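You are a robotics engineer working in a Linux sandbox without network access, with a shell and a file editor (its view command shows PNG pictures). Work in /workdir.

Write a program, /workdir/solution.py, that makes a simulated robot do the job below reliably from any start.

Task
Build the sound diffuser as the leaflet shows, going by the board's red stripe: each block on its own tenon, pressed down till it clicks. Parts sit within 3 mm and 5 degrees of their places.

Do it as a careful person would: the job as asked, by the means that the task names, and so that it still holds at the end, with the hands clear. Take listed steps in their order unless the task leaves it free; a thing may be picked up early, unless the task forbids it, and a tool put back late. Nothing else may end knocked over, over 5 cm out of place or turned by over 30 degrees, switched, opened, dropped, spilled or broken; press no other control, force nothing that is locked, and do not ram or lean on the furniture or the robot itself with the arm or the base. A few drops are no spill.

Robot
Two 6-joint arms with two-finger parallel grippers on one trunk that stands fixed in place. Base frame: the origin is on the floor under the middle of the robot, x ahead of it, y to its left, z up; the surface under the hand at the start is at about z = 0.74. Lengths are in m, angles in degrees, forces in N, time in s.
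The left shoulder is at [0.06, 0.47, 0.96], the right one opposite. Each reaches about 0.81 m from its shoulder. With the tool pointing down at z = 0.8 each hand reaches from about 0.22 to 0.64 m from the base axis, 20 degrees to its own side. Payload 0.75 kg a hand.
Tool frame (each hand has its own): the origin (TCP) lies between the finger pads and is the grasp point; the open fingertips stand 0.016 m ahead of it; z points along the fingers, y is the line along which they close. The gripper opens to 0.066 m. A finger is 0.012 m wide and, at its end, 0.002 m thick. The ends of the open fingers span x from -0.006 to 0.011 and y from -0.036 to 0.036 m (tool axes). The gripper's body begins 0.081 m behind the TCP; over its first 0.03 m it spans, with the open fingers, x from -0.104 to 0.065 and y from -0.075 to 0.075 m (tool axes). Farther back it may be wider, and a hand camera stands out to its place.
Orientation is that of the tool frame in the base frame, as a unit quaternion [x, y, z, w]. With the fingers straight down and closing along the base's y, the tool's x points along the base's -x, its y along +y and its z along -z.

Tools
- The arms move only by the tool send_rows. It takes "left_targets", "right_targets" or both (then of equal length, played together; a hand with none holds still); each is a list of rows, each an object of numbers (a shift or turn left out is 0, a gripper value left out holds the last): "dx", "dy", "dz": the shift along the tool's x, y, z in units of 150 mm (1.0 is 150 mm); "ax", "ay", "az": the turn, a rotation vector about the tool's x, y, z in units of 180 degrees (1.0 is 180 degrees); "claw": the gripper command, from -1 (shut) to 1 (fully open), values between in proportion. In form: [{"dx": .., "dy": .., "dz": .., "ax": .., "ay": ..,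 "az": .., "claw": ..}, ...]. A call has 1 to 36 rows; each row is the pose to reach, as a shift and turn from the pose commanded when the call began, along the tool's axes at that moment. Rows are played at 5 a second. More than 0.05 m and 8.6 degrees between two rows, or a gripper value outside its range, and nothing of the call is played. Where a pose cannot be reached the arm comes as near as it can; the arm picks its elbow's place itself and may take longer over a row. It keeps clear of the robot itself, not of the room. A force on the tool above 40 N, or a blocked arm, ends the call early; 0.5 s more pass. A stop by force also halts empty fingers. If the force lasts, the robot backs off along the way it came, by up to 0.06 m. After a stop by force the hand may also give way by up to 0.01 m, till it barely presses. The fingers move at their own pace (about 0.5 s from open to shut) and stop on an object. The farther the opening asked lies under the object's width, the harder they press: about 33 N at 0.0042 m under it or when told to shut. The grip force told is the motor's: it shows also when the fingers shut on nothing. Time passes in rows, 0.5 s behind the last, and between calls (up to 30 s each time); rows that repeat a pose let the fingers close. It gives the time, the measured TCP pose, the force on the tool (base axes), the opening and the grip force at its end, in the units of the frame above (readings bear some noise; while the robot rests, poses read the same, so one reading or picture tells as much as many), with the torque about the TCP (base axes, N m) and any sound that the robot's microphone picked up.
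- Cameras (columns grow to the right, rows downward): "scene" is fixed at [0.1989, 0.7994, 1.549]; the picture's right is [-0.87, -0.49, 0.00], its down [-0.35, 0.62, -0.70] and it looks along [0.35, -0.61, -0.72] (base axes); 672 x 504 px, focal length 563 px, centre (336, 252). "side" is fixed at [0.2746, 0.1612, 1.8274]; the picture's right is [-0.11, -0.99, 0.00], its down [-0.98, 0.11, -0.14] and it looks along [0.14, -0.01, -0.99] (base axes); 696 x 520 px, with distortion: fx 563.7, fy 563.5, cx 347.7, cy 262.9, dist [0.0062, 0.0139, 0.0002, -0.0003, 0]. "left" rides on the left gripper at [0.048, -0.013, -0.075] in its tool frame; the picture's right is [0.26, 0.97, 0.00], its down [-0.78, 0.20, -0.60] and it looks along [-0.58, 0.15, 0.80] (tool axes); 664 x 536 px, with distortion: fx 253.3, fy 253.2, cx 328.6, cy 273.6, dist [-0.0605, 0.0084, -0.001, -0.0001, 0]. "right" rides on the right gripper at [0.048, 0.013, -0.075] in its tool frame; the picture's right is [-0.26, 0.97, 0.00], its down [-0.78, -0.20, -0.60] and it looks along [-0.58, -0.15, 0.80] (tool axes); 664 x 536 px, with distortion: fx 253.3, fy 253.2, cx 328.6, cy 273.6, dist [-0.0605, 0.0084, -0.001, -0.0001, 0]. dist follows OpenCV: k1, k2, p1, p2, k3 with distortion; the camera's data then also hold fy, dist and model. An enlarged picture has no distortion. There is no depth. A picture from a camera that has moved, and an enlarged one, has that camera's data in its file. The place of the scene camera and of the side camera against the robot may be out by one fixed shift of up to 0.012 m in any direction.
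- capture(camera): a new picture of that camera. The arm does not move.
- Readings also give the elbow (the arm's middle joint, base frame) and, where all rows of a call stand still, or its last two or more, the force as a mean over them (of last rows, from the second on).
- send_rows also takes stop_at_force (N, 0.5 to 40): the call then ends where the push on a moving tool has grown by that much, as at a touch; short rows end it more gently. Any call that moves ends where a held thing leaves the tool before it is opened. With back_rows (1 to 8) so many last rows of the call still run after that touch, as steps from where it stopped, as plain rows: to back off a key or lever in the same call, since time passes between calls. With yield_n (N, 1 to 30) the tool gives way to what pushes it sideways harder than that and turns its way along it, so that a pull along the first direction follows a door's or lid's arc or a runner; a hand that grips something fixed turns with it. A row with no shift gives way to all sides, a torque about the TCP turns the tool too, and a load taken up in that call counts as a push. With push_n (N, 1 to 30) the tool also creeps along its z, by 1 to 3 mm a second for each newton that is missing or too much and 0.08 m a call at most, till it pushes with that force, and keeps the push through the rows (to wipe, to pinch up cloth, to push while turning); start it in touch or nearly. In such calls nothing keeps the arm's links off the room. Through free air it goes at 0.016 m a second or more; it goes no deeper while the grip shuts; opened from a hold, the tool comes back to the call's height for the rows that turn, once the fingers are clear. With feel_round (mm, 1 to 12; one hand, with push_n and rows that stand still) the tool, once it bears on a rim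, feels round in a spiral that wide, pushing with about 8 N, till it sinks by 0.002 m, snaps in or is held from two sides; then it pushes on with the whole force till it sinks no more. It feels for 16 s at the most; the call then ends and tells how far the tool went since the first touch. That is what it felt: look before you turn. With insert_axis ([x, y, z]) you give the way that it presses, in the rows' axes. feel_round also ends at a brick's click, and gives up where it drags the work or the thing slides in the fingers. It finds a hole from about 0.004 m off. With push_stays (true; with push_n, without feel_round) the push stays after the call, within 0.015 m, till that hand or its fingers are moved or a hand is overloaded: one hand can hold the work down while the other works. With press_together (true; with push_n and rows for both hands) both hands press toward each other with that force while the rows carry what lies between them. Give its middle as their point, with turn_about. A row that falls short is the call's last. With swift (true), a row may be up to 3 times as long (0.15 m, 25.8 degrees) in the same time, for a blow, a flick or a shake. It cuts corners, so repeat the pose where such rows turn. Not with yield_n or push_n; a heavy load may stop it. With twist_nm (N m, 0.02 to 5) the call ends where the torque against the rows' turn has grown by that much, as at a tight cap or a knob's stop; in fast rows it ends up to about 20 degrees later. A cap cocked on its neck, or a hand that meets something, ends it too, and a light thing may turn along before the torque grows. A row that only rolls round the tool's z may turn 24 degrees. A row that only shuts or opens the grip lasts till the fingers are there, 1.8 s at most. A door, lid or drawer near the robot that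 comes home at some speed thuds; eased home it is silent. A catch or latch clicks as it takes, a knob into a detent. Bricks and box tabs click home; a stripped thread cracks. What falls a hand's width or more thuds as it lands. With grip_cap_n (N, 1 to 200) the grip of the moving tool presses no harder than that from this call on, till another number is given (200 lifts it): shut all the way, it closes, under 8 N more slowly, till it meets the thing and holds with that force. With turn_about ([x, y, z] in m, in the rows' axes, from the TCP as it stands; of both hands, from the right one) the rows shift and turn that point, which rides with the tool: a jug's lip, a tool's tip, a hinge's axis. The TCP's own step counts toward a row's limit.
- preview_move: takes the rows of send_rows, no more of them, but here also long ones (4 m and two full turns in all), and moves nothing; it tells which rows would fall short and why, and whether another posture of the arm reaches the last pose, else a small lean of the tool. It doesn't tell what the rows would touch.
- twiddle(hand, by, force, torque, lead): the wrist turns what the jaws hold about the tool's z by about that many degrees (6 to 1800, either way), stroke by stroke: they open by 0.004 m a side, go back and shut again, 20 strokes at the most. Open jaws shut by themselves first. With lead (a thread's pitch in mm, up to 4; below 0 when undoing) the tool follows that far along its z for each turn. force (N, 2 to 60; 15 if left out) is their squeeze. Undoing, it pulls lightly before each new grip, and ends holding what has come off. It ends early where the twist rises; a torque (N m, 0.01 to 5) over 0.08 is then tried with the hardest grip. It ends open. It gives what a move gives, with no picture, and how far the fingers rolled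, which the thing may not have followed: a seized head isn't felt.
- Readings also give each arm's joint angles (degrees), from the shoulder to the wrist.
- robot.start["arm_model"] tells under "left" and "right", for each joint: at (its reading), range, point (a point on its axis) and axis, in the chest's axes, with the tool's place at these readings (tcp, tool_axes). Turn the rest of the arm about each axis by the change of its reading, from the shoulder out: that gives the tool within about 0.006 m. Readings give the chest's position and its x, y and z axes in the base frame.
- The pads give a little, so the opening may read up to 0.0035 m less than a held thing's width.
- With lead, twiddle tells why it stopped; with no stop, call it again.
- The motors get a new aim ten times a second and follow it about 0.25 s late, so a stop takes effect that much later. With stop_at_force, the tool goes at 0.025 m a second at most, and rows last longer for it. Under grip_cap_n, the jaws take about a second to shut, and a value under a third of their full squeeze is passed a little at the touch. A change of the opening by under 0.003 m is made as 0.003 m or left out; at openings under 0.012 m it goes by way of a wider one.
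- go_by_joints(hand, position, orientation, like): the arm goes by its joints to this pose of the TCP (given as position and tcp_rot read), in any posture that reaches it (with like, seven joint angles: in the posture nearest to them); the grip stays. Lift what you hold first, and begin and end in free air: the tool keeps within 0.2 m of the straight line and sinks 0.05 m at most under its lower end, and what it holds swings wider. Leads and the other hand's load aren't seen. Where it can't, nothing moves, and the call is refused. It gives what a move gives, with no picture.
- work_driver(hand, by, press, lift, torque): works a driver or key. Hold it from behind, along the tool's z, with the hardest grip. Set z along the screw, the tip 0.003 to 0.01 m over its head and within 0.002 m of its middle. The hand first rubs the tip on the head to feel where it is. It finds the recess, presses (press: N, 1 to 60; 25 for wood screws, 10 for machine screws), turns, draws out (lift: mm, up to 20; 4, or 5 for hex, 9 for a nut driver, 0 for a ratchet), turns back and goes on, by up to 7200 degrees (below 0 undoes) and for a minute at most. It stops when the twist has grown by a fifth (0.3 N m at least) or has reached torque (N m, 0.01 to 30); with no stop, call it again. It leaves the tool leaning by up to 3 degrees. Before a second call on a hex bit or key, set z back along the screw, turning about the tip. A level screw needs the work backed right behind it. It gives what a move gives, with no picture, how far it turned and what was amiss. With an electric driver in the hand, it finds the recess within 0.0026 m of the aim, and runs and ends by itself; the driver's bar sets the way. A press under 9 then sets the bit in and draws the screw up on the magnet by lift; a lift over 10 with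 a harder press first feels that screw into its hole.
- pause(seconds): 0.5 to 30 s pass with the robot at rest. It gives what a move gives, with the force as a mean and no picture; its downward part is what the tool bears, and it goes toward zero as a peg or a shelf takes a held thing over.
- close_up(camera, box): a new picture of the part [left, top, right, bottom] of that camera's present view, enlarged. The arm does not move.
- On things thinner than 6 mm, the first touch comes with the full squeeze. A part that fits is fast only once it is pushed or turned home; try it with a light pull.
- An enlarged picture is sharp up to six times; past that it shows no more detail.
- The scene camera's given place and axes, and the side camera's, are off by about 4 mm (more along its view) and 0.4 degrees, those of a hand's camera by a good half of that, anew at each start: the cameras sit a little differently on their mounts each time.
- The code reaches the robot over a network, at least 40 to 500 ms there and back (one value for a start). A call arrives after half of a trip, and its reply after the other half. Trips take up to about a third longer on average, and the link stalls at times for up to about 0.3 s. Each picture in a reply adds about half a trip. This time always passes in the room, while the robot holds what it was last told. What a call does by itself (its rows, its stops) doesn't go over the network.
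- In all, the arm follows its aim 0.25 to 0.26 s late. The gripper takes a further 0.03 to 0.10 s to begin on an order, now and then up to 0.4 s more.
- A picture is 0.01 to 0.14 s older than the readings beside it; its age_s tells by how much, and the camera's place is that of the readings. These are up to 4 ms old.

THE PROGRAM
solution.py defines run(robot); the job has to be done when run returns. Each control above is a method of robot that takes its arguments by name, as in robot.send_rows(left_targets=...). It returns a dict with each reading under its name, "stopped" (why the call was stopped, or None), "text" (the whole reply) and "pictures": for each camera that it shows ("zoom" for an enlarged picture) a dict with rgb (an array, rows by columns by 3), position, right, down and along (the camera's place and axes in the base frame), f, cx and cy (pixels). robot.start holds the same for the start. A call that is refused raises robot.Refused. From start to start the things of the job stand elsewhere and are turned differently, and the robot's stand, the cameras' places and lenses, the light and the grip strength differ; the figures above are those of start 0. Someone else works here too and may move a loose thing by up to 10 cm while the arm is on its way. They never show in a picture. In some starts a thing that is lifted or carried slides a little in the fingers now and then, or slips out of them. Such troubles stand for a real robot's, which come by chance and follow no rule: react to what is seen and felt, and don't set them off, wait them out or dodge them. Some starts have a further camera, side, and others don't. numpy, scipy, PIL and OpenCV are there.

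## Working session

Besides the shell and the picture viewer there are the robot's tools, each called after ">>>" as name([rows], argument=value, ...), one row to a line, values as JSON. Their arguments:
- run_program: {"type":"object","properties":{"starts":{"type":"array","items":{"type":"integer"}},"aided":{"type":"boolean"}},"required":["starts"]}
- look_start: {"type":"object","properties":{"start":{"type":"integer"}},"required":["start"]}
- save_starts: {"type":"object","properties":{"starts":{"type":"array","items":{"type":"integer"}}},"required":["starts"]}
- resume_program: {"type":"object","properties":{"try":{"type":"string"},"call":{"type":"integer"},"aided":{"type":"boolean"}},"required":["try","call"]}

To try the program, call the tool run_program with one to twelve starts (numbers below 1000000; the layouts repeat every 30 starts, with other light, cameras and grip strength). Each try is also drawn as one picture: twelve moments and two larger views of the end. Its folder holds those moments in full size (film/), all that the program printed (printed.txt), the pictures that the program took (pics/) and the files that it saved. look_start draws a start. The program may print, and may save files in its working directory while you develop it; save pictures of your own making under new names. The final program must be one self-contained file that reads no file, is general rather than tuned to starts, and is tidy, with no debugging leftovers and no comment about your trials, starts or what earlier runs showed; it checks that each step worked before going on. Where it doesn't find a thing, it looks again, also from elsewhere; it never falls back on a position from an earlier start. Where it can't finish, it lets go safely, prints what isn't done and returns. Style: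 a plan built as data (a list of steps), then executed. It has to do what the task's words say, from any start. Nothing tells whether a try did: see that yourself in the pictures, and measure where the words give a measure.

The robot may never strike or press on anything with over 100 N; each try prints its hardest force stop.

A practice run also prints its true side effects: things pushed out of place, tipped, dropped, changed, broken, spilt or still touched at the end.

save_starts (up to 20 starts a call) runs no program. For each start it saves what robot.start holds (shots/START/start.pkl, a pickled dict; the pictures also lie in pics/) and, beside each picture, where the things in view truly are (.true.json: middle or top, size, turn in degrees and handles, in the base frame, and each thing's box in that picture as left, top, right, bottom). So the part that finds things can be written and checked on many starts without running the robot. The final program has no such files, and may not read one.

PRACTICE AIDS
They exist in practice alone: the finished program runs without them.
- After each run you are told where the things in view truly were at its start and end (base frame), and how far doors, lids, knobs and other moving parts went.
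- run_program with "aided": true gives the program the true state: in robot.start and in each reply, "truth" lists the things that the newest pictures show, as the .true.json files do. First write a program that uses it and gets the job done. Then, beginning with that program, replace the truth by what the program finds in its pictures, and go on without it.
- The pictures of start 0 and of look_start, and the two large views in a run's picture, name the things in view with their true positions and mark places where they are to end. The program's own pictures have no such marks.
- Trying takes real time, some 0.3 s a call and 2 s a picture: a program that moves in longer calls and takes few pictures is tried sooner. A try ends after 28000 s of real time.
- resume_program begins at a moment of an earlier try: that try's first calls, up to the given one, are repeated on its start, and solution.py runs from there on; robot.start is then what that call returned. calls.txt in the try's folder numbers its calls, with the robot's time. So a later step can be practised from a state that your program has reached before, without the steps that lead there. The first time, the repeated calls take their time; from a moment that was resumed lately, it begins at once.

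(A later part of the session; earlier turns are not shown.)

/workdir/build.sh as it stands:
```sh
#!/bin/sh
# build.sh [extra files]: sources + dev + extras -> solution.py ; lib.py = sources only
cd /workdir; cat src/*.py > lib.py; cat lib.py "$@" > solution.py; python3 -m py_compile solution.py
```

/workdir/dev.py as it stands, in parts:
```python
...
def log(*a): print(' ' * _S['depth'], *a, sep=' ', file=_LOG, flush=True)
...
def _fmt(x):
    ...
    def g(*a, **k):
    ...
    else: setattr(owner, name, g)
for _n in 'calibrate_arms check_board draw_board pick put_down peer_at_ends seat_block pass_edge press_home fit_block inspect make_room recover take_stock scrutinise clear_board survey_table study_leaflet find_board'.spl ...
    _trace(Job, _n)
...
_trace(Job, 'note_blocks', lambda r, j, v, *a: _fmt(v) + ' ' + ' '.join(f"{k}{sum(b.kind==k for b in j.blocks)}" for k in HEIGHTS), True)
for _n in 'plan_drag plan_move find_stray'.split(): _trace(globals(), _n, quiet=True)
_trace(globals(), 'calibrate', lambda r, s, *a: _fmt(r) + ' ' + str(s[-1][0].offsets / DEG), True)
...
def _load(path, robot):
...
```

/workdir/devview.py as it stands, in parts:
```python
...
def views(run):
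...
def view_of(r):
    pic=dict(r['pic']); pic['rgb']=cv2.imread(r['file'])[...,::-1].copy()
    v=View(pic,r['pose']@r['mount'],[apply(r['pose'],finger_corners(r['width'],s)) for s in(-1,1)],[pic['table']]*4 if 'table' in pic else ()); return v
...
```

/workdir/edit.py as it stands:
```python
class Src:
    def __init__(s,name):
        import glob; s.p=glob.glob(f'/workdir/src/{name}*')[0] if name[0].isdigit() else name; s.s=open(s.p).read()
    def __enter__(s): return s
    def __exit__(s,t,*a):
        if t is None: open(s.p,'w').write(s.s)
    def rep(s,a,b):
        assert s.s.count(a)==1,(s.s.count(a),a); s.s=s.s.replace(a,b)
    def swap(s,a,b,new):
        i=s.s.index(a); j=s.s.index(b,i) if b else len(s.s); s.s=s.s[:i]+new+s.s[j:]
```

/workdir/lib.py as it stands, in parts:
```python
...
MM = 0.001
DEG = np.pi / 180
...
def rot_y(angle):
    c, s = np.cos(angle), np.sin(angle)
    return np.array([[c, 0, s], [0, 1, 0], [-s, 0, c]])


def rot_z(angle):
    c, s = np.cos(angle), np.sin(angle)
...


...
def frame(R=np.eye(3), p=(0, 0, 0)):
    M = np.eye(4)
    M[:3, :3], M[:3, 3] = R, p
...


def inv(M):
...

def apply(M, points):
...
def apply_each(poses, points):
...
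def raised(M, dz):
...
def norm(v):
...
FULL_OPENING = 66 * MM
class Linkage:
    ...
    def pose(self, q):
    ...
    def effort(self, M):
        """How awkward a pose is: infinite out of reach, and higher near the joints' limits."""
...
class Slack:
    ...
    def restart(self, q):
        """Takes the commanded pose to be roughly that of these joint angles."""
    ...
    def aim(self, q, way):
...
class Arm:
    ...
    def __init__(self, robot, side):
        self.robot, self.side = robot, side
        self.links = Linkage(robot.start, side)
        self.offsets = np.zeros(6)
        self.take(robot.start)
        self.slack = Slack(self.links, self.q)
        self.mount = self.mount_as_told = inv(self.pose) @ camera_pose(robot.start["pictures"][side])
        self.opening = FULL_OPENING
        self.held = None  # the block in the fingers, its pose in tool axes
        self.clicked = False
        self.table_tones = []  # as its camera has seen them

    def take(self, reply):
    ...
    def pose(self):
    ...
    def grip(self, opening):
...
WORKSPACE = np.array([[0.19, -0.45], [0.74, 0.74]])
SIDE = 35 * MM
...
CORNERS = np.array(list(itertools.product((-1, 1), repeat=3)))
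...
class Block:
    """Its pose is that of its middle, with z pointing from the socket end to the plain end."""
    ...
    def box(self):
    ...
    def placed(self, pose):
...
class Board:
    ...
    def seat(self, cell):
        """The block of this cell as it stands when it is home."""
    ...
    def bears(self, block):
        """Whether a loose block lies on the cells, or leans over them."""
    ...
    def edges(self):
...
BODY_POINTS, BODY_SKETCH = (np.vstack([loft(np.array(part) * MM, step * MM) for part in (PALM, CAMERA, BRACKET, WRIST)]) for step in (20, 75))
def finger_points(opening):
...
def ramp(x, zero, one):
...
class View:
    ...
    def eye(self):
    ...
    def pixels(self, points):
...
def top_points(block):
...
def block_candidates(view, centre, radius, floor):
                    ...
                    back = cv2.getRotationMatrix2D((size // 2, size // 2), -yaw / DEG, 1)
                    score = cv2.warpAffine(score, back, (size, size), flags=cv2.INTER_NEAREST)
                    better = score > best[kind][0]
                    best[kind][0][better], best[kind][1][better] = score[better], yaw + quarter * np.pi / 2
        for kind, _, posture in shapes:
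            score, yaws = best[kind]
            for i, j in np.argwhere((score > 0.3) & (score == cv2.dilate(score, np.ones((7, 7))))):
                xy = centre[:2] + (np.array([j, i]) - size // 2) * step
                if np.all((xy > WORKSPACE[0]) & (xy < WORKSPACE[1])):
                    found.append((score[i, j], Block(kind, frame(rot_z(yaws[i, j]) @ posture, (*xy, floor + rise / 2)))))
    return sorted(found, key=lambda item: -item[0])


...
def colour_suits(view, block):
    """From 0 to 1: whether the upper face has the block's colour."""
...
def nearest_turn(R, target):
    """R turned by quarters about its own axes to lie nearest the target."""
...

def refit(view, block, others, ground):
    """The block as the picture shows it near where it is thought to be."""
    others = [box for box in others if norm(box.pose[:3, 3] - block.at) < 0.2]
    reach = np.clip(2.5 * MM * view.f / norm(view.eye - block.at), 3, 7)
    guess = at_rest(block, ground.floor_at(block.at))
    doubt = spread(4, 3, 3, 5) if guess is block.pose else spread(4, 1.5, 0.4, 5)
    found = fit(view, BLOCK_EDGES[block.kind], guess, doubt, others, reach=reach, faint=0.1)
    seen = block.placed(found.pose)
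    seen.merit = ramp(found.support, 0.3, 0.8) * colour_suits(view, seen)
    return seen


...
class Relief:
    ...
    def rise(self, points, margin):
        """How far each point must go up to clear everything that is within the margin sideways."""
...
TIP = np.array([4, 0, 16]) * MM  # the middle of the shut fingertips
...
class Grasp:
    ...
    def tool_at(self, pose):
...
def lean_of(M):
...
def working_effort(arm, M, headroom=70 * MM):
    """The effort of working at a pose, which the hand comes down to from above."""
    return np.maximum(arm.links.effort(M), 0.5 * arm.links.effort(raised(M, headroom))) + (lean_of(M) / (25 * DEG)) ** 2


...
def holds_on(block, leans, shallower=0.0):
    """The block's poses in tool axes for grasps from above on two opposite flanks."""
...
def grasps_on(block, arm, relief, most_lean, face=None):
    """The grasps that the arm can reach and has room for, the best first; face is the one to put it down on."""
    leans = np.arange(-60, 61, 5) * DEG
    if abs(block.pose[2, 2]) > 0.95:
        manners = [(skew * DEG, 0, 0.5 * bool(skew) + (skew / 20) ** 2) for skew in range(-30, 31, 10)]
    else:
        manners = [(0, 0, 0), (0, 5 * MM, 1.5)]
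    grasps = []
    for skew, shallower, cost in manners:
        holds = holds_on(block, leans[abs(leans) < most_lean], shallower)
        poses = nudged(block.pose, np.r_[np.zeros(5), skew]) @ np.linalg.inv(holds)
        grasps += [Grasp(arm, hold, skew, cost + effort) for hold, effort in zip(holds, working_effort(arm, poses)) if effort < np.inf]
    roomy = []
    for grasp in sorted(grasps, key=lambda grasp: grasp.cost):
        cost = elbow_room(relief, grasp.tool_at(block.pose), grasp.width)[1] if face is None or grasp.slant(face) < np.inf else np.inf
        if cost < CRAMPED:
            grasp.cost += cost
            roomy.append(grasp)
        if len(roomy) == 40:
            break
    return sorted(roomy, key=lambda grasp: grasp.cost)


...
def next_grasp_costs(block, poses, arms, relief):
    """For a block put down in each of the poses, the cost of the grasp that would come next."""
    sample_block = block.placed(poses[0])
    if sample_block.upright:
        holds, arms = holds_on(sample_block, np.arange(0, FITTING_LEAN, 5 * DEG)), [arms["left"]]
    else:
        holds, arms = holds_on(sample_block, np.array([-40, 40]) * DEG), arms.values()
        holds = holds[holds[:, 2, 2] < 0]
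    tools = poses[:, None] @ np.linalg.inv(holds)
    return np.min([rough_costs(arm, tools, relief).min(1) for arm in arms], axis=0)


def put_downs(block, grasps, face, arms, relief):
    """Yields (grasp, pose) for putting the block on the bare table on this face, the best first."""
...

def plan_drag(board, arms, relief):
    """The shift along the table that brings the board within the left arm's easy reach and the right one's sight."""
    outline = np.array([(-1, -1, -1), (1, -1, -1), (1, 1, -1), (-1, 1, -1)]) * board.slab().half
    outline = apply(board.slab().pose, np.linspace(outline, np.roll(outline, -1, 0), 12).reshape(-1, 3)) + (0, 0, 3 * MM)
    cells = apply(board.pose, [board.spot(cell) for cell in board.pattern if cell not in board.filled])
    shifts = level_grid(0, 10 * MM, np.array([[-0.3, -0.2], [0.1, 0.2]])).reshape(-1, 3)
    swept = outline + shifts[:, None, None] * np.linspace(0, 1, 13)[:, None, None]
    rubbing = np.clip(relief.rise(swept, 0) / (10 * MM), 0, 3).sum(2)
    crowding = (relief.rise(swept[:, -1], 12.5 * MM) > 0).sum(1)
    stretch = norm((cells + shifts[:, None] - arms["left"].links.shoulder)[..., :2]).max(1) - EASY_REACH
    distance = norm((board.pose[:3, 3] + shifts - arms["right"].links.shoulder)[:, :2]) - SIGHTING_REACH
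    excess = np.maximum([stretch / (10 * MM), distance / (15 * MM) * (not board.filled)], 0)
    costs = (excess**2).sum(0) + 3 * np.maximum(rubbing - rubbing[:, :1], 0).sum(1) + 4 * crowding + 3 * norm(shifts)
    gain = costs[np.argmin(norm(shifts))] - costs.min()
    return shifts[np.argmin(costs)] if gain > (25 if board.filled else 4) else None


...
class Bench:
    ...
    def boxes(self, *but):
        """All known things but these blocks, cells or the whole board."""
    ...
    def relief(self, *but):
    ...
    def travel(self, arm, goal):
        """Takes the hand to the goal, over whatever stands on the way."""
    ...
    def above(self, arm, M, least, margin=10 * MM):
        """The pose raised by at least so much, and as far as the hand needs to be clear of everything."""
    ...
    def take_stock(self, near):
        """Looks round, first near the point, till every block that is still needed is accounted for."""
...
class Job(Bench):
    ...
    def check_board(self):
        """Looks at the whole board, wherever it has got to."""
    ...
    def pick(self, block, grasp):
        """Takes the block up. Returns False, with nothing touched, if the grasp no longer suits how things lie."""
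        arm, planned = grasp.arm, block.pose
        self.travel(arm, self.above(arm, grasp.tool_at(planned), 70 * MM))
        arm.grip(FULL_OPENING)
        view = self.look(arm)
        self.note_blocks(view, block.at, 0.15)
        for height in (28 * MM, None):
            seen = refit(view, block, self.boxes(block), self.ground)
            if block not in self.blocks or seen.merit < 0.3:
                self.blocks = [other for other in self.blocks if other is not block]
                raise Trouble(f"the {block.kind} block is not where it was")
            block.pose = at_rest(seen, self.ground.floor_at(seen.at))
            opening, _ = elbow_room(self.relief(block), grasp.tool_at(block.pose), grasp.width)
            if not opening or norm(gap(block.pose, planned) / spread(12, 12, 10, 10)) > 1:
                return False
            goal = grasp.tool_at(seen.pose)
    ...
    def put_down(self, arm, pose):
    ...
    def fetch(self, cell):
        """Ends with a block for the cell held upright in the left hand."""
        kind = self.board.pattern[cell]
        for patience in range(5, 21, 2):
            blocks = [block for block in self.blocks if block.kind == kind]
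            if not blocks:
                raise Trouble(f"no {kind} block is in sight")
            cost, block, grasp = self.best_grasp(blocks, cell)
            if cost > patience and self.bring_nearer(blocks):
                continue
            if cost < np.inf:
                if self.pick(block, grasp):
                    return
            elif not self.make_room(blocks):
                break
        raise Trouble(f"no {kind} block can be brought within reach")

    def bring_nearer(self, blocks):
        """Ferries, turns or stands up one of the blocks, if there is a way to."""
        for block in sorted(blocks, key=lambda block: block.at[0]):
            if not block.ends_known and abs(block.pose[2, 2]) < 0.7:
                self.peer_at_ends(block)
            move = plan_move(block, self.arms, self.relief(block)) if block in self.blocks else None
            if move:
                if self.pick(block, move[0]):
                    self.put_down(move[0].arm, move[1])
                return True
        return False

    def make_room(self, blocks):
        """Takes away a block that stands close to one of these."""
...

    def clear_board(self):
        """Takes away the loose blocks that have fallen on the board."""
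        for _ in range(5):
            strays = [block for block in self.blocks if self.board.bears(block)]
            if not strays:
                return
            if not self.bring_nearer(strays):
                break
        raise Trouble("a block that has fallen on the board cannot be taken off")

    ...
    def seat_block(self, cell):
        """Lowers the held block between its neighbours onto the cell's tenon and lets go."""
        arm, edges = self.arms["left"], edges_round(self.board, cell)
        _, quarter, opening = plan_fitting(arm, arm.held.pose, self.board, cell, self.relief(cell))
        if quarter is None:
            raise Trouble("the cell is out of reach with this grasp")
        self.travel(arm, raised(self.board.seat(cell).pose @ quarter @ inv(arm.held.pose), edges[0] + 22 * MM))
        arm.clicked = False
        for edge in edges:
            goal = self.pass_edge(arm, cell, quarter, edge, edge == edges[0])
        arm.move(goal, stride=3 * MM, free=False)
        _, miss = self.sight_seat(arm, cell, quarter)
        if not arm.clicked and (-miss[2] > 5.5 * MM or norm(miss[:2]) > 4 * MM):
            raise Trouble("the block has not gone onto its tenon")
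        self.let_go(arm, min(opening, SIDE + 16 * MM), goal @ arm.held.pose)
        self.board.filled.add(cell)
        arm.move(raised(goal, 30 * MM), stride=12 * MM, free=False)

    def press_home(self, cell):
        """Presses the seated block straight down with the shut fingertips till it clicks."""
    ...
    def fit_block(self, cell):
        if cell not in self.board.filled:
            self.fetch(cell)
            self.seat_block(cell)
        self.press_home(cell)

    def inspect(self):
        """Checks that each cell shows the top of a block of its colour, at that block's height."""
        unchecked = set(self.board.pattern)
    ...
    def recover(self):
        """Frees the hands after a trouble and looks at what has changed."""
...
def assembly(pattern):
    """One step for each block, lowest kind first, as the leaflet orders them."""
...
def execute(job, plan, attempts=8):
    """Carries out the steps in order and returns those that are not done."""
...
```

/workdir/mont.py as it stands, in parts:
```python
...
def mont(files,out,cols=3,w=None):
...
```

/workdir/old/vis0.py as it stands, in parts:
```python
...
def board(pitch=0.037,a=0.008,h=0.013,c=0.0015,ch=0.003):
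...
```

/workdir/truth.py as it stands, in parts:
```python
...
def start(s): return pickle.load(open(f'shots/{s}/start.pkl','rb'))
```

```bash
cd /workdir && cat > e_tmp.py <<'EOF'
from edit import Src
with Src('20') as f:
    f.rep('''        self.clicked = False
''','''        self.clicked = False
        self.tried = []  # poses worked at since the last block clicked
''')
with Src('55') as f:
    f.rep('''                if np.all((xy > WORKSPACE[0]) & (xy < WORKSPACE[1])):''','''                if np.all((xy > WORKSPACE[0] - SIDE / 2) & (xy < WORKSPACE[1])):''')
    f.rep('''def refit(view, block, others, ground):
    """The block as the picture shows it near where it is thought to be."""''','''def refit(view, block, others, ground, trust=0.0):
    """The block as the picture shows it near where it is thought to be; with trust its colour counts less."""''')
    f.rep("ramp(found.support, 0.3, 0.8) * colour_suits(view, seen)","ramp(found.support, 0.3, 0.8) * max(colour_suits(view, seen), trust)")
with Src('65') as f:
    f.rep('''    """The effort of working at a pose, which the hand comes down to from above."""
    return np.maximum(arm.links.effort(M), 0.5 * arm.links.effort(raised(M, headroom))) + (lean_of(M) / (25 * DEG)) ** 2
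''','''    """The effort of working at a pose, which the hand comes down to from above; more if it was tried in vain."""
    repeats = sum((norm(M[..., :3, 3] - T[:3, 3]) < 20 * MM) & ((M * T)[..., :3, :3].sum((-2, -1)) > 2.85) for T in arm.tried)
    return np.maximum(arm.links.effort(M), 0.5 * arm.links.effort(raised(M, headroom))) + (lean_of(M) / (25 * DEG)) ** 2 + 3 * repeats
''')
    f.rep("0.5 * bool(skew) + (skew / 20) ** 2)","0.5 * bool(skew) + (skew / 20) ** 2 + 8 * (abs(skew) > 20))")
    f.rep('''    if sample_block.upright:
        holds, arms''','''    if sample_block.pose[2, 2] < -0.9:
        holds, arms = holds_on(sample_block, np.array([-45, 45]) * DEG), arms.values()
    elif sample_block.upright:
        holds, arms''')
    f.rep('''

def plan_drag(''','''

def plan_clearing(block, arms, relief):
    """(grasp, pose) that takes the block to open ground on the face that it lies on, or None."""
    face = -nearest_turn(np.eye(3), block.pose[:3, :3])[2]
    grasps = [grasp for arm in arms.values() for grasp in grasps_on(block, arm, relief, 61 * DEG, face)]
    return next(put_downs(block, grasps, face, arms, relief), None)


def plan_shove(block, arms, relief):
    """(arm, tool pose, shift) for dragging a block with the shut fingertips to where it can be grasped, or None."""
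    top, hand = top_points(block), np.vstack([finger_points(0), BODY_POINTS])
    turns = [rot_z(yaw) @ rot_y(np.pi - lean) for yaw in np.arange(0, 360, 30) * DEG for lean in np.array([0, 20, 40]) * DEG]
    touches = np.array([frame(R, point - R @ TIP) for R in turns for point in top[::2]])
    touches = touches[relief.rise(apply_each(touches, hand), 2.5 * MM).max(1) < 0]
    off_centre = 100 * norm(apply_each(touches, TIP[None])[:, 0] - top.mean(0))
    core, options = apply(block.pose, CORNERS * (block.box().half - 4 * MM)), [(np.inf, None)]
    for arm in arms.values():
        efforts = working_effort(arm, touches) + off_centre
        best = np.argsort(efforts)[:24]
        for yaw, length in itertools.product(np.arange(0, 360, 30) * DEG, np.array([30, 60, 100]) * MM) if np.any(efforts < np.inf) else []:
            way = np.linspace(0, length, 8)[:, None, None] * rot_z(yaw)[:, 0]
            shift = frame(p=way[-1, 0])
            rubbing = np.clip(relief.rise(core + way, 0) / (10 * MM), 0, 3).sum(1)
            blocked = relief.rise(apply_each(touches[best], hand) + way[:, None], 2.5 * MM).max((0, 2)) > 0
            costs = np.where(blocked, np.inf, efforts[best] + working_effort(arm, shift @ touches[best]))
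            if costs.min() < np.inf:
                onward = min([15, *(g.cost for other in arms.values() for g in grasps_on(block.placed(shift @ block.pose), other, relief, 21 * DEG)[:1])])
                cost = 0.5 * costs.min() + onward + 2 * np.maximum(rubbing - rubbing[0], 0).sum() + 20 * length
                options.append((cost, (arm, touches[best[np.argmin(costs)]], shift)))
    return min(options, key=lambda option: option[0])[1]


def plan_drag(''')
with Src('80') as f:
    f.rep('''        self.travel(arm, self.above(arm, grasp.tool_at(planned), 70 * MM))
''','''        arm.tried.append(grasp.tool_at(planned))
        self.travel(arm, self.above(arm, grasp.tool_at(planned) @ frame(p=(0, 0, -45 * MM)), 25 * MM))
''')
    f.rep("seen = refit(view, block, self.boxes(block), self.ground)","seen = refit(view, block, self.boxes(block), self.ground, trust=0.5)")
    f.rep('''            elif not self.make_room(blocks):
                break''','''            elif not (self.make_room(blocks) or self.dislodge(blocks)):
                break''')
    f.rep('''            if not self.bring_nearer(strays):
''','''            if not (self.bring_nearer(strays) or self.dislodge(strays)):
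''')
    f.rep('''    def clear_board(self):''','''    def dislodge(self, blocks):
        """Carries one of the blocks into the open as it lies, or else drags it there by its top."""
        for block in (block for block in blocks if block in self.blocks):
            move = plan_clearing(block, self.arms, self.relief(block))
            if move and norm(move[1][:3, 3] - block.at) > 30 * MM:
                return self.carry(block, *move)
            shove = plan_shove(block, self.arms, self.relief(block))
            if shove:
                arm, touch, shift = shove
                arm.tried.append(touch)
                self.travel(arm, self.above(arm, touch, 25 * MM))
                arm.grip(0)
                self.blocks.remove(block)
                arm.move(raised(touch, -4 * MM), stride=6 * MM, free=False)
                arm.move(raised(shift @ touch, -4 * MM), stride=6 * MM, free=False)
                arm.move(self.above(arm, arm.pose, 50 * MM), stride=15 * MM, free=False)
                self.check_board()
                self.take_stock(apply(shift, block.at))
                return True
        return False

    def clear_board(self):''')
    f.rep('''                if self.pick(block, move[0]):
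                    self.put_down(move[0].arm, move[1])
                return True
        return False
''','''                return self.carry(block, *move)
        return False

    def carry(self, block, grasp, pose):
        if self.pick(block, grasp):
            self.put_down(grasp.arm, pose)
        return True
''')
    f.rep('''        self.travel(arm, raised(self.board.seat(cell).pose @ quarter @ inv(arm.held.pose), edges[0] + 22 * MM))
''','''        arm.tried.append(self.board.seat(cell).pose @ quarter @ inv(arm.held.pose))
        self.travel(arm, raised(arm.tried[-1], edges[0] + 22 * MM))
''')
    f.rep('''        self.press_home(cell)
''','''        self.press_home(cell)
        for arm in self.arms.values():
            arm.tried.clear()
''')
with Src('dev.py') as f:
    f.rep("'plan_drag plan_move find_stray'","'plan_drag plan_move find_stray plan_clearing plan_shove'")
    f.rep("scrutinise clear_board","scrutinise dislodge clear_board")
EOF
python3 e_tmp.py && rm e_tmp.py && cp exp.py old/exp_inject.py && ./build.sh dev.py && cat t9.py | head -20; ls runs/024_start{17,20,22,28}/ck_* | awk -F/ '{printf "%s/%s ", substr($2,10), $3}'
```

```text
import sys,os; sys.path.insert(0,'/workdir'); os.chdir('/tmp')
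exec(open('/workdir/solution.py').read())
def relief_pic(j,k=2):
    h=j.relief().widened[0]; im=cv2.applyColorMap(np.clip((h-TABLE)*2000,0,255).astype(np.uint8),cv2.COLORMAP_JET)[::-1,::-1]
    return cv2.resize(im[40:320,80:620],None,fx=k,fy=k,interpolation=cv2.INTER_NEAREST)
if __name__=='__main__':
    j=_load(sys.argv[1],None)
    cv2.imwrite('/workdir/view/m.png',relief_pic(j))
    for b in j.blocks:
        if b.kind=='teal':
            print(_fmt(b), b.pose)
            rel=j.relief(b)
            gs=[g for a in j.arms.values() for g in grasps_on(b,a,rel,61*DEG)]
            for g in gs: print(_fmt(g), g.hold[2,:3], lean_of(g.tool_at(b.pose))/DEG)
            print(plan_move(b,j.arms,rel))
17/ck_1111.z 17/ck_114.z 17/ck_1234.z 17/ck_178.z 17/ck_204.z 17/ck_233.z 17/ck_276.z 17/ck_303.z 17/ck_479.z 17/ck_619.z 17/ck_742.z 17/ck_865.z 17/ck_88.z 17/ck_988.z 20/ck_115.z 20/ck_140.z 20/ck_152.z 20/ck_182.z 20/ck_202.z 20/ck_243.z 20/ck_263.z 20/ck_328.z 20/ck_355.z 20/ck_384.z 20/ck_409.z 20/ck_456.z 20/ck_89.z 22/ck_1014.z 22/ck_1021.z 22/ck_1028.z 22/ck_1035.z 22/ck_1042.z 22/ck_1049.z 22/ck_1056.z 22/ck_109.z 22/ck_135.z 22/ck_164.z 22/ck_210.z 22/ck_247.z 22/ck_292.z 22/ck_323.z 22/ck_350.z 22/ck_379.z 22/ck_413.z 22/ck_500.z 22/ck_549.z 22/ck_578.z 22/ck_611.z 22/ck_663.z 22/ck_712.z 22/ck_733.z 22/ck_753.z 22/ck_775.z 22/ck_822.z 22/ck_84.z 22/ck_858.z 22/ck_891.z 22/ck_925.z 22/ck_977.z 28/ck_111.z 28/ck_138.z 28/ck_164.z 28/ck_184.z 28/ck_245.z 28/ck_272.z 28/ck_318.z 28/ck_325.z 28/ck_332.z 28/ck_339.z 28/ck_346.z 28/ck_353.z 28/ck_360.z 28/ck_367.z 
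```

```bash
cd /workdir && cat > t16.py <<'EOF'
from t9 import *
import devview
def show(j,b):
    rel=j.relief(b); print(_fmt(b))
    for f in (plan_move,plan_clearing,plan_shove):
        t=time.time(); r=f(b,j.arms,rel); print('  ',f.__name__,_fmt(r),'%.1fs'%(time.time()-t))
for ck,kind in (('22/ck_1014','black'),('28/ck_318','cream')):
    j=_load(f'/workdir/runs/024_start{ck}.z',None); show(j,[b for b in j.blocks if b.kind==kind][0])
j=_load('/workdir/runs/024_start17/ck_479.z',None); b=Block('cream',frame(rot_z(-171*DEG)@rot_y(np.pi),(.191,.187,.752)),True); j.blocks.append(b); show(j,b)
j=_load('/workdir/runs/024_start20/ck_456.z',None); r=devview.views('024_start20')[485]; j.blocks=[Block(*b) for b in r['blocks']]; j.board.pose=r['board'][0]; show(j,[b for b in j.blocks if j.board.bears(b)][0])
EOF
python3 t16.py
```

```text
Traceback (most recent call last):
  File "/workdir/t16.py", line 8, in <module>
    j=_load(f'/workdir/runs/024_start{ck}.z',None); show(j,[b for b in j.blocks if b.kind==kind][0])
      ^^^^^
NameError: name '_load' is not defined. Did you mean: 'float'?
```

```bash
cd /workdir && sed -i '1s/.*/from t9 import *; from t9 import _load,_fmt/' t16.py && python3 t16.py
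```

```text
<black [0.195, 0.062, 0.788] tilt180 m0.87 e1>
   plan_move None 0.3s
   plan_clearing None 0.3s
   plan_shove (left, [[206.1, 55.0, 852.0] y120.0 t180.0], [[30.0, 0.0, 0.0] y0.0 t0.0]) 3.9s
<cream [0.404, 0.283, 0.756] tilt180 m0.74 e1>
   plan_move None 1.4s
   plan_clearing (<G left skew0 cost0.4>, [[510.0, 150.0, 752.0] y-15.0 t180.0]) 0.2s
   plan_shove (left, [[407.4, 281.4, 784.0] y150.0 t180.0], [[-100.0, 0.0, 0.0] y0.0 t0.0]) 1.8s
<cream [0.191, 0.187, 0.752] tilt180 m1.00 e1>
   plan_move None 0.2s
   plan_clearing None 0.1s
   plan_shove (left, [[212.7, 179.4, 778.8] y30.0 t140.0], [[30.0, 0.0, 0.0] y0.0 t0.0]) 0.5s
<teal [0.395, 0.195, 0.783] tilt105 m0.79 e1>
   plan_move None 0.1s
   plan_clearing None 0.1s
   plan_shove (left, [[402.7, 192.5, 816.3] y150.0 t180.0], [[-26.0, 15.0, 0.0] y0.0 t0.0]) 1.0s
```

```bash
cd /workdir && cat > exp.py <<'EOF'

# ==== experiment: go on from a checkpoint
CASES = {'17': ('024_start17/ck_479.z', 479), '20': ('024_start20/ck_456.z', 485), '22': ('024_start22/ck_1014.z', 1014), '28': ('024_start28/ck_318.z', 318)}
def _clock(run, n):
    import re
    for l in open(f'/workdir/runs/{run}/calls.txt'):
        if re.match(rf'\s*{n}\b', l): return float(re.findall(r'[\d.]+', l)[1])
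def experiment(robot):
    ck, n = min(CASES.values(), key=lambda c: abs(_clock(c[0].split('/')[0], c[1]) - robot.start['clock']))
    job = _load('/workdir/runs/' + ck, robot); _S['n'] = n; log(ck)
    for a in job.arms.values():
        a.tried = []
        if not ck.endswith(f'_{n}.z') and a.side == 'left': a.take(robot.start); a.slack.restart(a.slack.aim(a.q, 0)); a.opening = FULL_OPENING
    plan = [s for s in assembly(job.pattern) if len(s) > 2 and s[2] not in job.board.filled][:1]
    try: job.recover()
    except Trouble as t: print(t)
    print(execute(job, plan, 4))
EOF
./build.sh dev.py exp.py; sed -n '479,481p' runs/024_start17/calls.txt | cut -c1-150
```

```text
479 833.4 s capture
480 840.2 s send_rows
481 841.1 s send_rows
```

>>> resume_program(try="024_start17", call=479, aided=true)

```text
start 17: the program ran to its end; ended at 1257 s after 230 calls; force stops 0; side effects: none; picture: runs/025_start17/film.png
truly, at the start (base frame, m): diffuser board middle [0.515, 0.222, 0.756], turned -83.0 degrees; low block middle [0.451, 0.57, 0.756], turned -92.0 degrees; low block middle [0.451, 0.017, 0.756], turned -87.0 degrees; low block middle [0.448, 0.495, 0.756], turned -92.0 degrees; low block middle [0.454, -0.055, 0.756], turned -87.0 degrees; low block middle [0.445, 0.424, 0.756], turned -92.0 degrees; short block middle [0.459, -0.108, 0.761], turned 105.0 degrees; short block middle [0.518, 0.566, 0.768], turned -92.0 degrees; short block middle [0.518, 0.018, 0.768], turned -87.0 degrees; short block middle [0.515, 0.495, 0.768], turned -92.0 degrees; medium block middle [0.521, -0.051, 0.78], turned -87.0 degrees; medium block middle [0.512, 0.423, 0.78], turned -92.0 degrees; medium block middle [0.525, -0.124, 0.78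], turned -87.0 degrees; medium block middle [0.585, 0.563, 0.78], turned -92.0 degrees; medium block middle [0.584, 0.021, 0.78], turned -87.0 degrees; tall block middle [0.582, 0.492, 0.792], turned -92.0 degrees
truly, at the end (base frame, m): diffuser board middle [0.355, 0.23, 0.756], turned -84.0 degrees; low block middle [0.443, 0.166, 0.774], turned -84.0 degrees; low block middle [0.357, 0.268, 0.774], turned 6.0 degrees; low block middle [0.328, 0.19, 0.774], turned -174.0 degrees; low block middle [0.287, 0.223, 0.774], turned -173.0 degrees; low block middle [0.389, 0.309, 0.774], turned -84.0 degrees; short block middle [0.459, -0.108, 0.761], turned 102.0 degrees; short block middle [0.518, 0.566, 0.768], turned -92.0 degrees; short block middle [0.317, 0.05, 0.764], turned 105.0 degrees; short block middle [0.515, 0.495, 0.768], turned -92.0 degrees; medium block middle [0.521, -0.051, 0.78], turned -87.0 degrees; medium block middle [0.512, 0.423, 0.78], turned -92.0 degrees; medium block middle [0.525, -0.124, 0.78], turned -87.0 degrees; medium block middle [0.585, 0.563, 0.78], turned -92.0 degrees; medium block middle [0.584, 0.021, 0.78], turned -87.0 degrees; tall block middle [0.582, 0.492, 0.792], turned -92.0 degrees
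fit the cream block in row 5, column 3: no cream block is in sight
fit the cream block in row 5, column 3: no cream block can be brought within reach
[]
```

>>> resume_program(try="024_start20", call=485, aided=true)

```text
start 20: the program ran to its end; ended at 1235 s after 316 calls; force stops 0; side effects: diffuser teal is still touched; picture: runs/026_start20/film.png
truly, at the start (base frame, m): diffuser board middle [0.569, 0.235, 0.756], turned -97.0 degrees; low block middle [0.442, 0.574, 0.756], turned -85.0 degrees; low block middle [0.47, 0.027, 0.756], turned -90.0 degrees; low block middle [0.448, 0.499, 0.756], turned -85.0 degrees; low block middle [0.37, -0.041, 0.752], turned -126.0 degrees; low block middle [0.455, 0.428, 0.756], turned -85.0 degrees; short block middle [0.334, -0.156, 0.757], turned -88.0 degrees; short block middle [0.508, 0.578, 0.768], turned -85.0 degrees; short block middle [0.537, 0.025, 0.768], turned -90.0 degrees; short block middle [0.515, 0.508, 0.768], turned -85.0 degrees; medium block middle [0.537, -0.044, 0.78], turned -90.0 degrees; medium block middle [0.522, 0.436, 0.78], turned -85.0 degrees; medium block middle [0.537, -0.117, 0.78], turned -90.0 degrees; medium block middle [0.575, 0.584, 0.78], turned -85.0 degrees; medium block middle [0.604, 0.025, 0.78], turned -90.0 degrees; tall block middle [0.582, 0.514, 0.792], turned -85.0 degrees
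truly, at the end (base frame, m): diffuser board middle [0.358, 0.236, 0.756], turned -97.0 degrees; low block middle [0.428, 0.152, 0.774], turned -97.0 degrees; low block middle [0.323, 0.203, 0.774], turned 83.0 degrees; low block middle [0.41, 0.304, 0.774], turned -97.0 degrees; low block middle [0.291, 0.244, 0.774], turned 172.0 degrees; low block middle [0.369, 0.272, 0.774], turned -97.0 degrees; short block middle [0.388, 0.206, 0.785], turned -101.0 degrees; short block middle [0.437, 0.226, 0.786], turned -97.0 degrees; short block middle [0.537, 0.026, 0.768], turned -90.0 degrees; short block middle [0.391, 0.157, 0.786], turned -97.0 degrees; medium block middle [0.537, -0.044, 0.78], turned -90.0 degrees; medium block middle [0.522, 0.436, 0.78], turned -85.0 degrees; medium block middle [0.537, -0.117, 0.78], turned -90.0 degrees; medium block middle [0.575, 0.584, 0.78], turned -85.0 degrees; medium block middle [0.604, 0.025, 0.78], turned -90.0 degrees; tall block middle [0.582, 0.514, 0.792], turned -85.0 degrees
fit the teal block in row 3, column 1: the teal block is not where it was
fit the teal block in row 3, column 1: a block that has fallen on the board cannot be taken off
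fit the teal block in row 3, column 1: a block that has fallen on the board cannot be taken off
fit the teal block in row 3, column 1: the fingers did not close on the teal block's flanks
[('fit the teal block in row 3, column 1', <function _fit_block at 0x7fe577a88180>, (2, 0))]
```

>>> resume_program(try="024_start28", call=318, aided=true)

```text
start 28: the program ran to its end; ended at 560 s after 85 calls; force stops 0; side effects: none; picture: runs/027_start28/film.png
truly, at the start (base frame, m): diffuser board middle [0.572, 0.132, 0.756], turned -77.0 degrees; low block middle [0.44, 0.476, 0.756], turned -85.0 degrees; low block middle [0.47, -0.073, 0.756], turned -90.0 degrees; low block middle [0.447, 0.401, 0.756], turned -85.0 degrees; low block middle [0.447, -0.162, 0.756], turned -169.0 degrees; low block middle [0.453, 0.33, 0.756], turned -85.0 degrees; short block middle [0.297, -0.154, 0.757], turned 135.0 degrees; short block middle [0.507, 0.481, 0.768], turned -85.0 degrees; short block middle [0.537, -0.075, 0.768], turned -90.0 degrees; short block middle [0.513, 0.41, 0.768], turned -85.0 degrees; medium block middle [0.537, -0.144, 0.78], turned -90.0 degrees; medium block middle [0.52, 0.338, 0.78], turned -85.0 degrees; medium block middle [0.537, -0.217, 0.78], turned -90.0 degrees; medium block middle [0.573, 0.486, 0.78], turned -85.0 degrees; medium block middle [0.604, -0.075, 0.78], turned -90.0 degrees; tall block middle [0.58, 0.416, 0.792], turned -85.0 degrees
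truly, at the end (base frame, m): diffuser board middle [0.34, 0.132, 0.756], turned -79.0 degrees; low block middle [0.433, 0.075, 0.774], turned -168.0 degrees; low block middle [0.317, 0.09, 0.774], turned -78.0 degrees; low block middle [0.367, 0.213, 0.774], turned -79.0 degrees; low block middle [0.339, 0.169, 0.774], turned -168.0 degrees; low block middle [0.273, 0.118, 0.774], turned -169.0 degrees; short block middle [0.297, -0.154, 0.757], turned 135.0 degrees; short block middle [0.507, 0.481, 0.768], turned -85.0 degrees; short block middle [0.537, -0.075, 0.768], turned -90.0 degrees; short block middle [0.513, 0.41, 0.768], turned -85.0 degrees; medium block middle [0.537, -0.144, 0.78], turned -90.0 degrees; medium block middle [0.52, 0.338, 0.78], turned -85.0 degrees; medium block middle [0.537, -0.217, 0.78], turned -90.0 degrees; medium block middle [0.573, 0.486, 0.78], turned -85.0 degrees; medium block middle [0.604, -0.075, 0.78], turned -90.0 degrees; tall block middle [0.58, 0.416, 0.792], turned -85.0 degrees
[]
```

>>> resume_program(try="024_start22", call=1014, aided=true)

```text
start 22: the program ran to its end; ended at 3182 s after 568 calls; force stops 0; side effects: none; picture: runs/028_start22/film.png
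truly, at the start (base frame, m): diffuser board middle [0.554, 0.191, 0.756], turned -93.0 degrees; low block middle [0.47, 0.528, 0.756], turned -90.0 degrees; low block middle [0.47, -0.023, 0.756], turned -90.0 degrees; low block middle [0.47, 0.453, 0.756], turned -90.0 degrees; low block middle [0.466, -0.145, 0.756], turned 10.0 degrees; low block middle [0.47, 0.382, 0.756], turned -90.0 degrees; short block middle [0.301, -0.164, 0.757], turned 160.0 degrees; short block middle [0.537, 0.527, 0.768], turned -90.0 degrees; short block middle [0.537, -0.025, 0.768], turned -90.0 degrees; short block middle [0.537, 0.456, 0.768], turned -90.0 degrees; medium block middle [0.537, -0.094, 0.78], turned -90.0 degrees; medium block middle [0.537, 0.383, 0.78], turned -90.0 degrees; medium block middle [0.537, -0.167, 0.78], turned -90.0 degrees; medium block middle [0.604, 0.526, 0.78], turned -90.0 degrees; medium block middle [0.604, -0.025, 0.78], turned -90.0 degrees; tall block middle [0.604, 0.456, 0.792], turned -90.0 degrees
truly, at the end (base frame, m): diffuser board middle [0.351, 0.21, 0.756], turned -93.0 degrees; low block middle [0.427, 0.132, 0.774], turned -93.0 degrees; low block middle [0.283, 0.214, 0.774], turned -93.0 degrees; low block middle [0.398, 0.282, 0.774], turned -93.0 degrees; low block middle [0.318, 0.175, 0.774], turned 87.0 degrees; low block middle [0.359, 0.247, 0.774], turned -93.0 degrees; short block middle [0.361, 0.284, 0.786], turned 87.0 degrees; short block middle [0.431, 0.206, 0.786], turned -93.0 degrees; short block middle [0.285, 0.251, 0.786], turned -3.0 degrees; short block middle [0.39, 0.134, 0.786], turned -93.0 degrees; medium block middle [0.322, 0.249, 0.798], turned -3.0 degrees; medium block middle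 [0.435, 0.28, 0.798], turned -93.0 degrees; medium block middle [0.355, 0.173, 0.798], turned -2.0 degrees; medium block middle [0.394, 0.208, 0.798], turned -94.0 degrees; medium block middle [0.279, 0.14, 0.798], turned 86.0 degrees; tall block middle [0.429, 0.169, 0.81], turned -3.0 degrees
fit the black block in row 5, column 1: no black block is in sight
fit the black block in row 5, column 1: no black block is in sight
fit the black block in row 5, column 1: no black block is in sight
fit the black block in row 5, column 1: no black block is in sight
[('fit the black block in row 5, column 1', <function _fit_block at 0x7f9e73d04180>, (4, 0))]
```

```bash
cd /workdir && for r in 025 026 028; do echo "== $r"; grep -v 'follow_board\|move [lr] \|gauge\|sight_seat\|pass_edge\|bear\|find_blocks -> ()\|!! seat\|!! fit_b\|check_board\|draw_board\|note_blocks\|scrutinise\|take_stock\|m0.[0-4]' runs/${r}_*/log.txt | head -24 | cut -c1-150; done; grep -m1 -A8 'plan_shove' runs/028_*/log.txt | cut -c1-150;  grep -m1 -A8 'plan_shove' runs/026_*/log.txt | cut -c1-150
```

```text
== 025
 024_start17/ck_479.z
 recover() #479 t0
  clear_board() #484 t838
 fit_block((4, 2)) #486 t840
  make_room((<cream [0.543, 0.024, 0.756] tilt0 m0.58 e1>)) #486 t840
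    plan_move -> (<G left skew-20 cost4.7>, [[310.0, 50.0, 764.0] y-165.0 t0.0]) 
   pick(<teal [0.51, 0.013, 0.768] tilt0 m0.58 e1>, <G left skew-20 cost4.7>) #486 t840
      find_blocks -> (<orange [0.518, -0.125, 0.775] tilt0 m1.00 e0>, <orange [0.578, 0.02, 0.777] tilt1 m0.99 e0>, <orange [0.515, -0.052, 0.777] til
    pick -> True 
   put_down(left, [[310.0, 50.0, 764.0] y-165.0 t0.0]) #495 t855
   make_room -> True 
 recover() #501 t867
  clear_board() #512 t882
 fit_block((4, 2)) #514 t885
   make_room -> False 
    plan_shove -> (left, [[202.8, 176.0, 780.4] y-0.0 t160.0], [[30.0, 0.0, 0.0] y0.0 t0.0]) 
      find_blocks -> (<cream [0.188, 0.188, 0.752] tilt0 m0.57 e0>) 
   dislodge -> True 
  make_room((<cream [0.188, 0.188, 0.752] tilt180 m0.57 e1>)) #526 t912
   make_room -> False 
  dislodge((<cream [0.188, 0.188, 0.752] tilt180 m0.57 e1>)) #526 t912
    plan_shove -> (left, [[201.6, 202.9, 780.4] y-0.0 t160.0], [[30.0, 0.0, 0.0] y0.0 t0.0]) cpu1.0
      find_blocks -> (<cream [0.189, 0.187, 0.752] tilt0 m0.70 e0>) 
   dislodge -> True 
== 026
 024_start20/ck_456.z
 recover() #485 t0
  clear_board() #490 t676
 fit_block((2, 0)) #492 t678
  pick(<teal [0.314, 0.012, 0.764] tilt0 m0.70 e1>, <G left skew0 cost0.1>) #492 t678
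   !! pick the teal block is not where it was
 recover() #495 t682
     find_stray -> (<teal [0.396, 0.194, 0.784] tilt76 m0.82 e0>, 0.4057) cpu1.3
  clear_board() #506 t701
   peer_at_ends(<teal [0.396, 0.194, 0.784] tilt76 m0.82 e0>) #506 t701
   dislodge((<teal [0.395, 0.195, 0.783] tilt105 m0.86 e1>)) #508 t705
     plan_shove -> (left, [[402.8, 192.4, 815.8] y150.0 t180.0], [[-26.0, 15.0, 0.0] y0.0 t0.0]) 
       find_stray -> (<teal [0.394, 0.197, 0.787] tilt77 m0.81 e0>, 0.8493) cpu1.7
    dislodge -> True 
   peer_at_ends(<teal [0.394, 0.197, 0.787] tilt77 m0.81 e0>) #526 t734
   dislodge((<teal [0.394, 0.198, 0.784] tilt105 m0.84 e1>)) #528 t738
     plan_shove -> (left, [[400.3, 194.8, 817.4] y120.0 t180.0], [[-26.0, 15.0, 0.0] y0.0 t0.0]) cpu1.2
       find_stray -> (<teal [0.394, 0.198, 0.788] tilt103 m0.80 e0>, 0.8529) cpu1.8
    dislodge -> True 
   peer_at_ends(<teal [0.394, 0.198, 0.788] tilt103 m0.80 e0>) #546 t767
   dislodge((<teal [0.393, 0.199, 0.784] tilt105 m0.73 e1>)) #548 t771
     plan_shove -> (left, [[402.1, 198.7, 817.1] y180.0 t180.0], [[0.0, 30.0, 0.0] y0.0 t0.0]) cpu1.2
       find_stray -> (<teal [0.395, 0.198, 0.787] tilt78 m0.76 e0>, 0.8467) cpu1.4
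    dislodge -> True 
== 028
 024_start22/ck_1014.z
 recover() #1014 t0
  clear_board() #1019 t1704
 fit_block((4, 0)) #1021 t1706
  make_room((<black [0.195, 0.062, 0.788] tilt180 m0.89 e1>)) #1021 t1706
   make_room -> False 
  dislodge((<black [0.195, 0.062, 0.788] tilt180 m0.89 e1>)) #1021 t1706
    plan_shove -> (left, [[206.0, 54.4, 852.0] y120.0 t180.0], [[30.0, 0.0, 0.0] y0.0 t0.0]) cpu4.1
      find_blocks -> (<black [0.197, 0.06, 0.787] tilt0 m0.75 e0>) 
   dislodge -> True 
  make_room((<black [0.197, 0.06, 0.788] tilt180 m0.75 e1>)) #1032 t1731
   make_room -> False 
  dislodge((<black [0.197, 0.06, 0.788] tilt180 m0.75 e1>)) #1032 t1731
    plan_shove -> (left, [[196.9, 56.3, 852.0] y90.0 t180.0], [[30.0, 0.0, 0.0] y0.0 t0.0]) cpu3.6
   dislodge -> True 
   make_room -> False 
    plan_shove -> (left, [[208.4, 52.6, 852.0] y150.0 t180.0], [[30.0, 0.0, 0.0] y0.0 t0.0]) cpu3.5
      find_blocks -> (<black [0.195, 0.06, 0.785] tilt0 m0.53 e0>) 
   dislodge -> True 
  make_room((<black [0.195, 0.06, 0.788] tilt180 m0.53 e1>)) #1058 t1787
   make_room -> False 
  dislodge((<black [0.195, 0.06, 0.788] tilt180 m0.53 e1>)) #1058 t1787
    plan_shove -> (left, [[199.9, 50.0, 852.0] y60.0 t180.0], [[30.0, 0.0, 0.0] y0.0 t0.0]) cpu3.5
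      find_stray -> (<black [0.412, -0.012, 0.903] tilt60 m0.50 e0>, 0.07125) cpu1.0
    plan_shove -> (left, [[206.0, 54.4, 852.0] y120.0 t180.0], [[30.0, 0.0, 0.0] y0.0 t0.0]) cpu4.1
   move l [[206.0, 54.4, 877.0] y120.0 t180.0] off[2.3, -0.2, 1.0, 0.0, -0.1, 0.2] F[-5.0, 13.0, 1.0] w65.8 #1022
   move l [[206.0, 54.4, 848.0] y120.0 t180.0] off[2.3, -1.8, 1.8, -0.1, -0.3, -0.0] F[3.0, -3.0, 9.0] w0.0 #1024
   move l [[236.0, 54.4, 848.0] y120.0 t180.0] off[1.9, -0.4, 1.7, -0.2, -0.2, 0.1] F[-6.0, 12.0, 3.0] w0.0 #1025
   move l [[237.9, 54.0, 899.7] y120.1 t179.7] off[1.6, -0.0, 2.2, -0.1, -0.2, 0.0] F[2.0, -6.0, -4.0] w0.0 #1026
   check_board() #1026 t1723
    move l [[239.5, 54.0, 901.9] y120.1 t179.5] off[0.5, -0.1, 0.4, -0.0, -0.1, -0.2] F[-3.0, 6.0, -3.0] w0.0 #1027
    move l [[352.9, 232.5, 1010.3] y139.1 t180.0] off[0.2, 2.4, 0.3, -0.2, -0.1, -0.2] F[-1.0, -2.0, -9.0] w65.8 #1029
     follow_board -> <Fit [[356.0, 213.7, 761.7] y-93.2 t0.2] sup0.73 seen2602> 
     plan_shove -> (left, [[402.8, 192.4, 815.8] y150.0 t180.0], [[-26.0, 15.0, 0.0] y0.0 t0.0]) 
    move l [[402.8, 192.4, 846.0] y150.0 t180.0] off[3.0, -0.5, -0.8, -0.1, 0.3, 0.1] F[-12.0, 9.0, -0.0] w66.0 #509
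    move l [[402.8, 192.4, 840.8] y150.0 t180.0] off[1.6, -0.5, 0.6, -0.3, 0.0, 0.3] F[12.0, -10.0, -2.0] w66.0 #510
    move l [[402.8, 192.4, 811.8] y150.0 t180.0] off[1.8, -0.3, 3.8, -0.5, -0.4, 0.1] F[4.0, -3.0, 14.0] w0.0 #512
    move l [[376.8, 207.4, 811.8] y150.0 t180.0] off[6.6, -1.5, 8.8, -1.2, -1.3, 0.4] F[14.0, -9.0, 5.0] w0.0 #513
    move l [[383.3, 205.9, 870.6] y150.4 t178.2] off[-2.7, 2.2, -2.6, 0.0, 0.4, 0.1] F[0.0, 1.0, -10.0] w0.0 #514
    check_board() #514 t716
     move l [[380.6, 208.1, 868.0] y150.5 t178.5] off[-0.7, -0.1, 0.1, -0.1, 0.2, 0.0] F[6.0, -5.0, 1.0] w0.0 #515
     move l [[365.0, 251.0, 1011.2] y142.4 t180.0] off[-1.4, -1.6, -2.3, -0.0, 0.4, 0.4] F[0.0, -2.0, -10.0] w66.0 #517
```

```bash
cd /workdir; cat runs/02[23]_*/printed.txt | head -40 | cut -c1-220; python3 - <<'EOF'
import sys; sys.argv=['x']
exec(open('/workdir/devview.py').read().split("if __name__")[0])
V=views('024_start22'); V2=views('024_start17'); ims=[]
for r,p in ((V[1012],(.19,.07,.77)),(V[1014],(.19,.07,.77)),(V2[357],(.19,.187,.76))):
    v=view_of(r); im=cv2.resize(v.rgb[...,::-1],None,fx=3,fy=3); im=np.uint8(255*(im/255.)**.5)
    for x,z,c in ((.17,.74,(0,0,255)),(.19,.74,(0,255,0)),(.17,.80,(255,0,0))):
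        for y in np.arange(-.1,.4,.01): cv2.circle(im,tuple(((v.pixels(np.array([x,y,z]))+.5)*3).astype(int).tolist()),2,c,-1)
    u=(v.pixels(np.array(p))*3).astype(int); im=np.pad(im,((300,300),(300,300),(0,0)))[u[1]:u[1]+600,u[0]:u[0]+600]; ims.append(im)
mont(ims,'/workdir/view/m.png',3,480)
EOF
```

```text
(no output)
```

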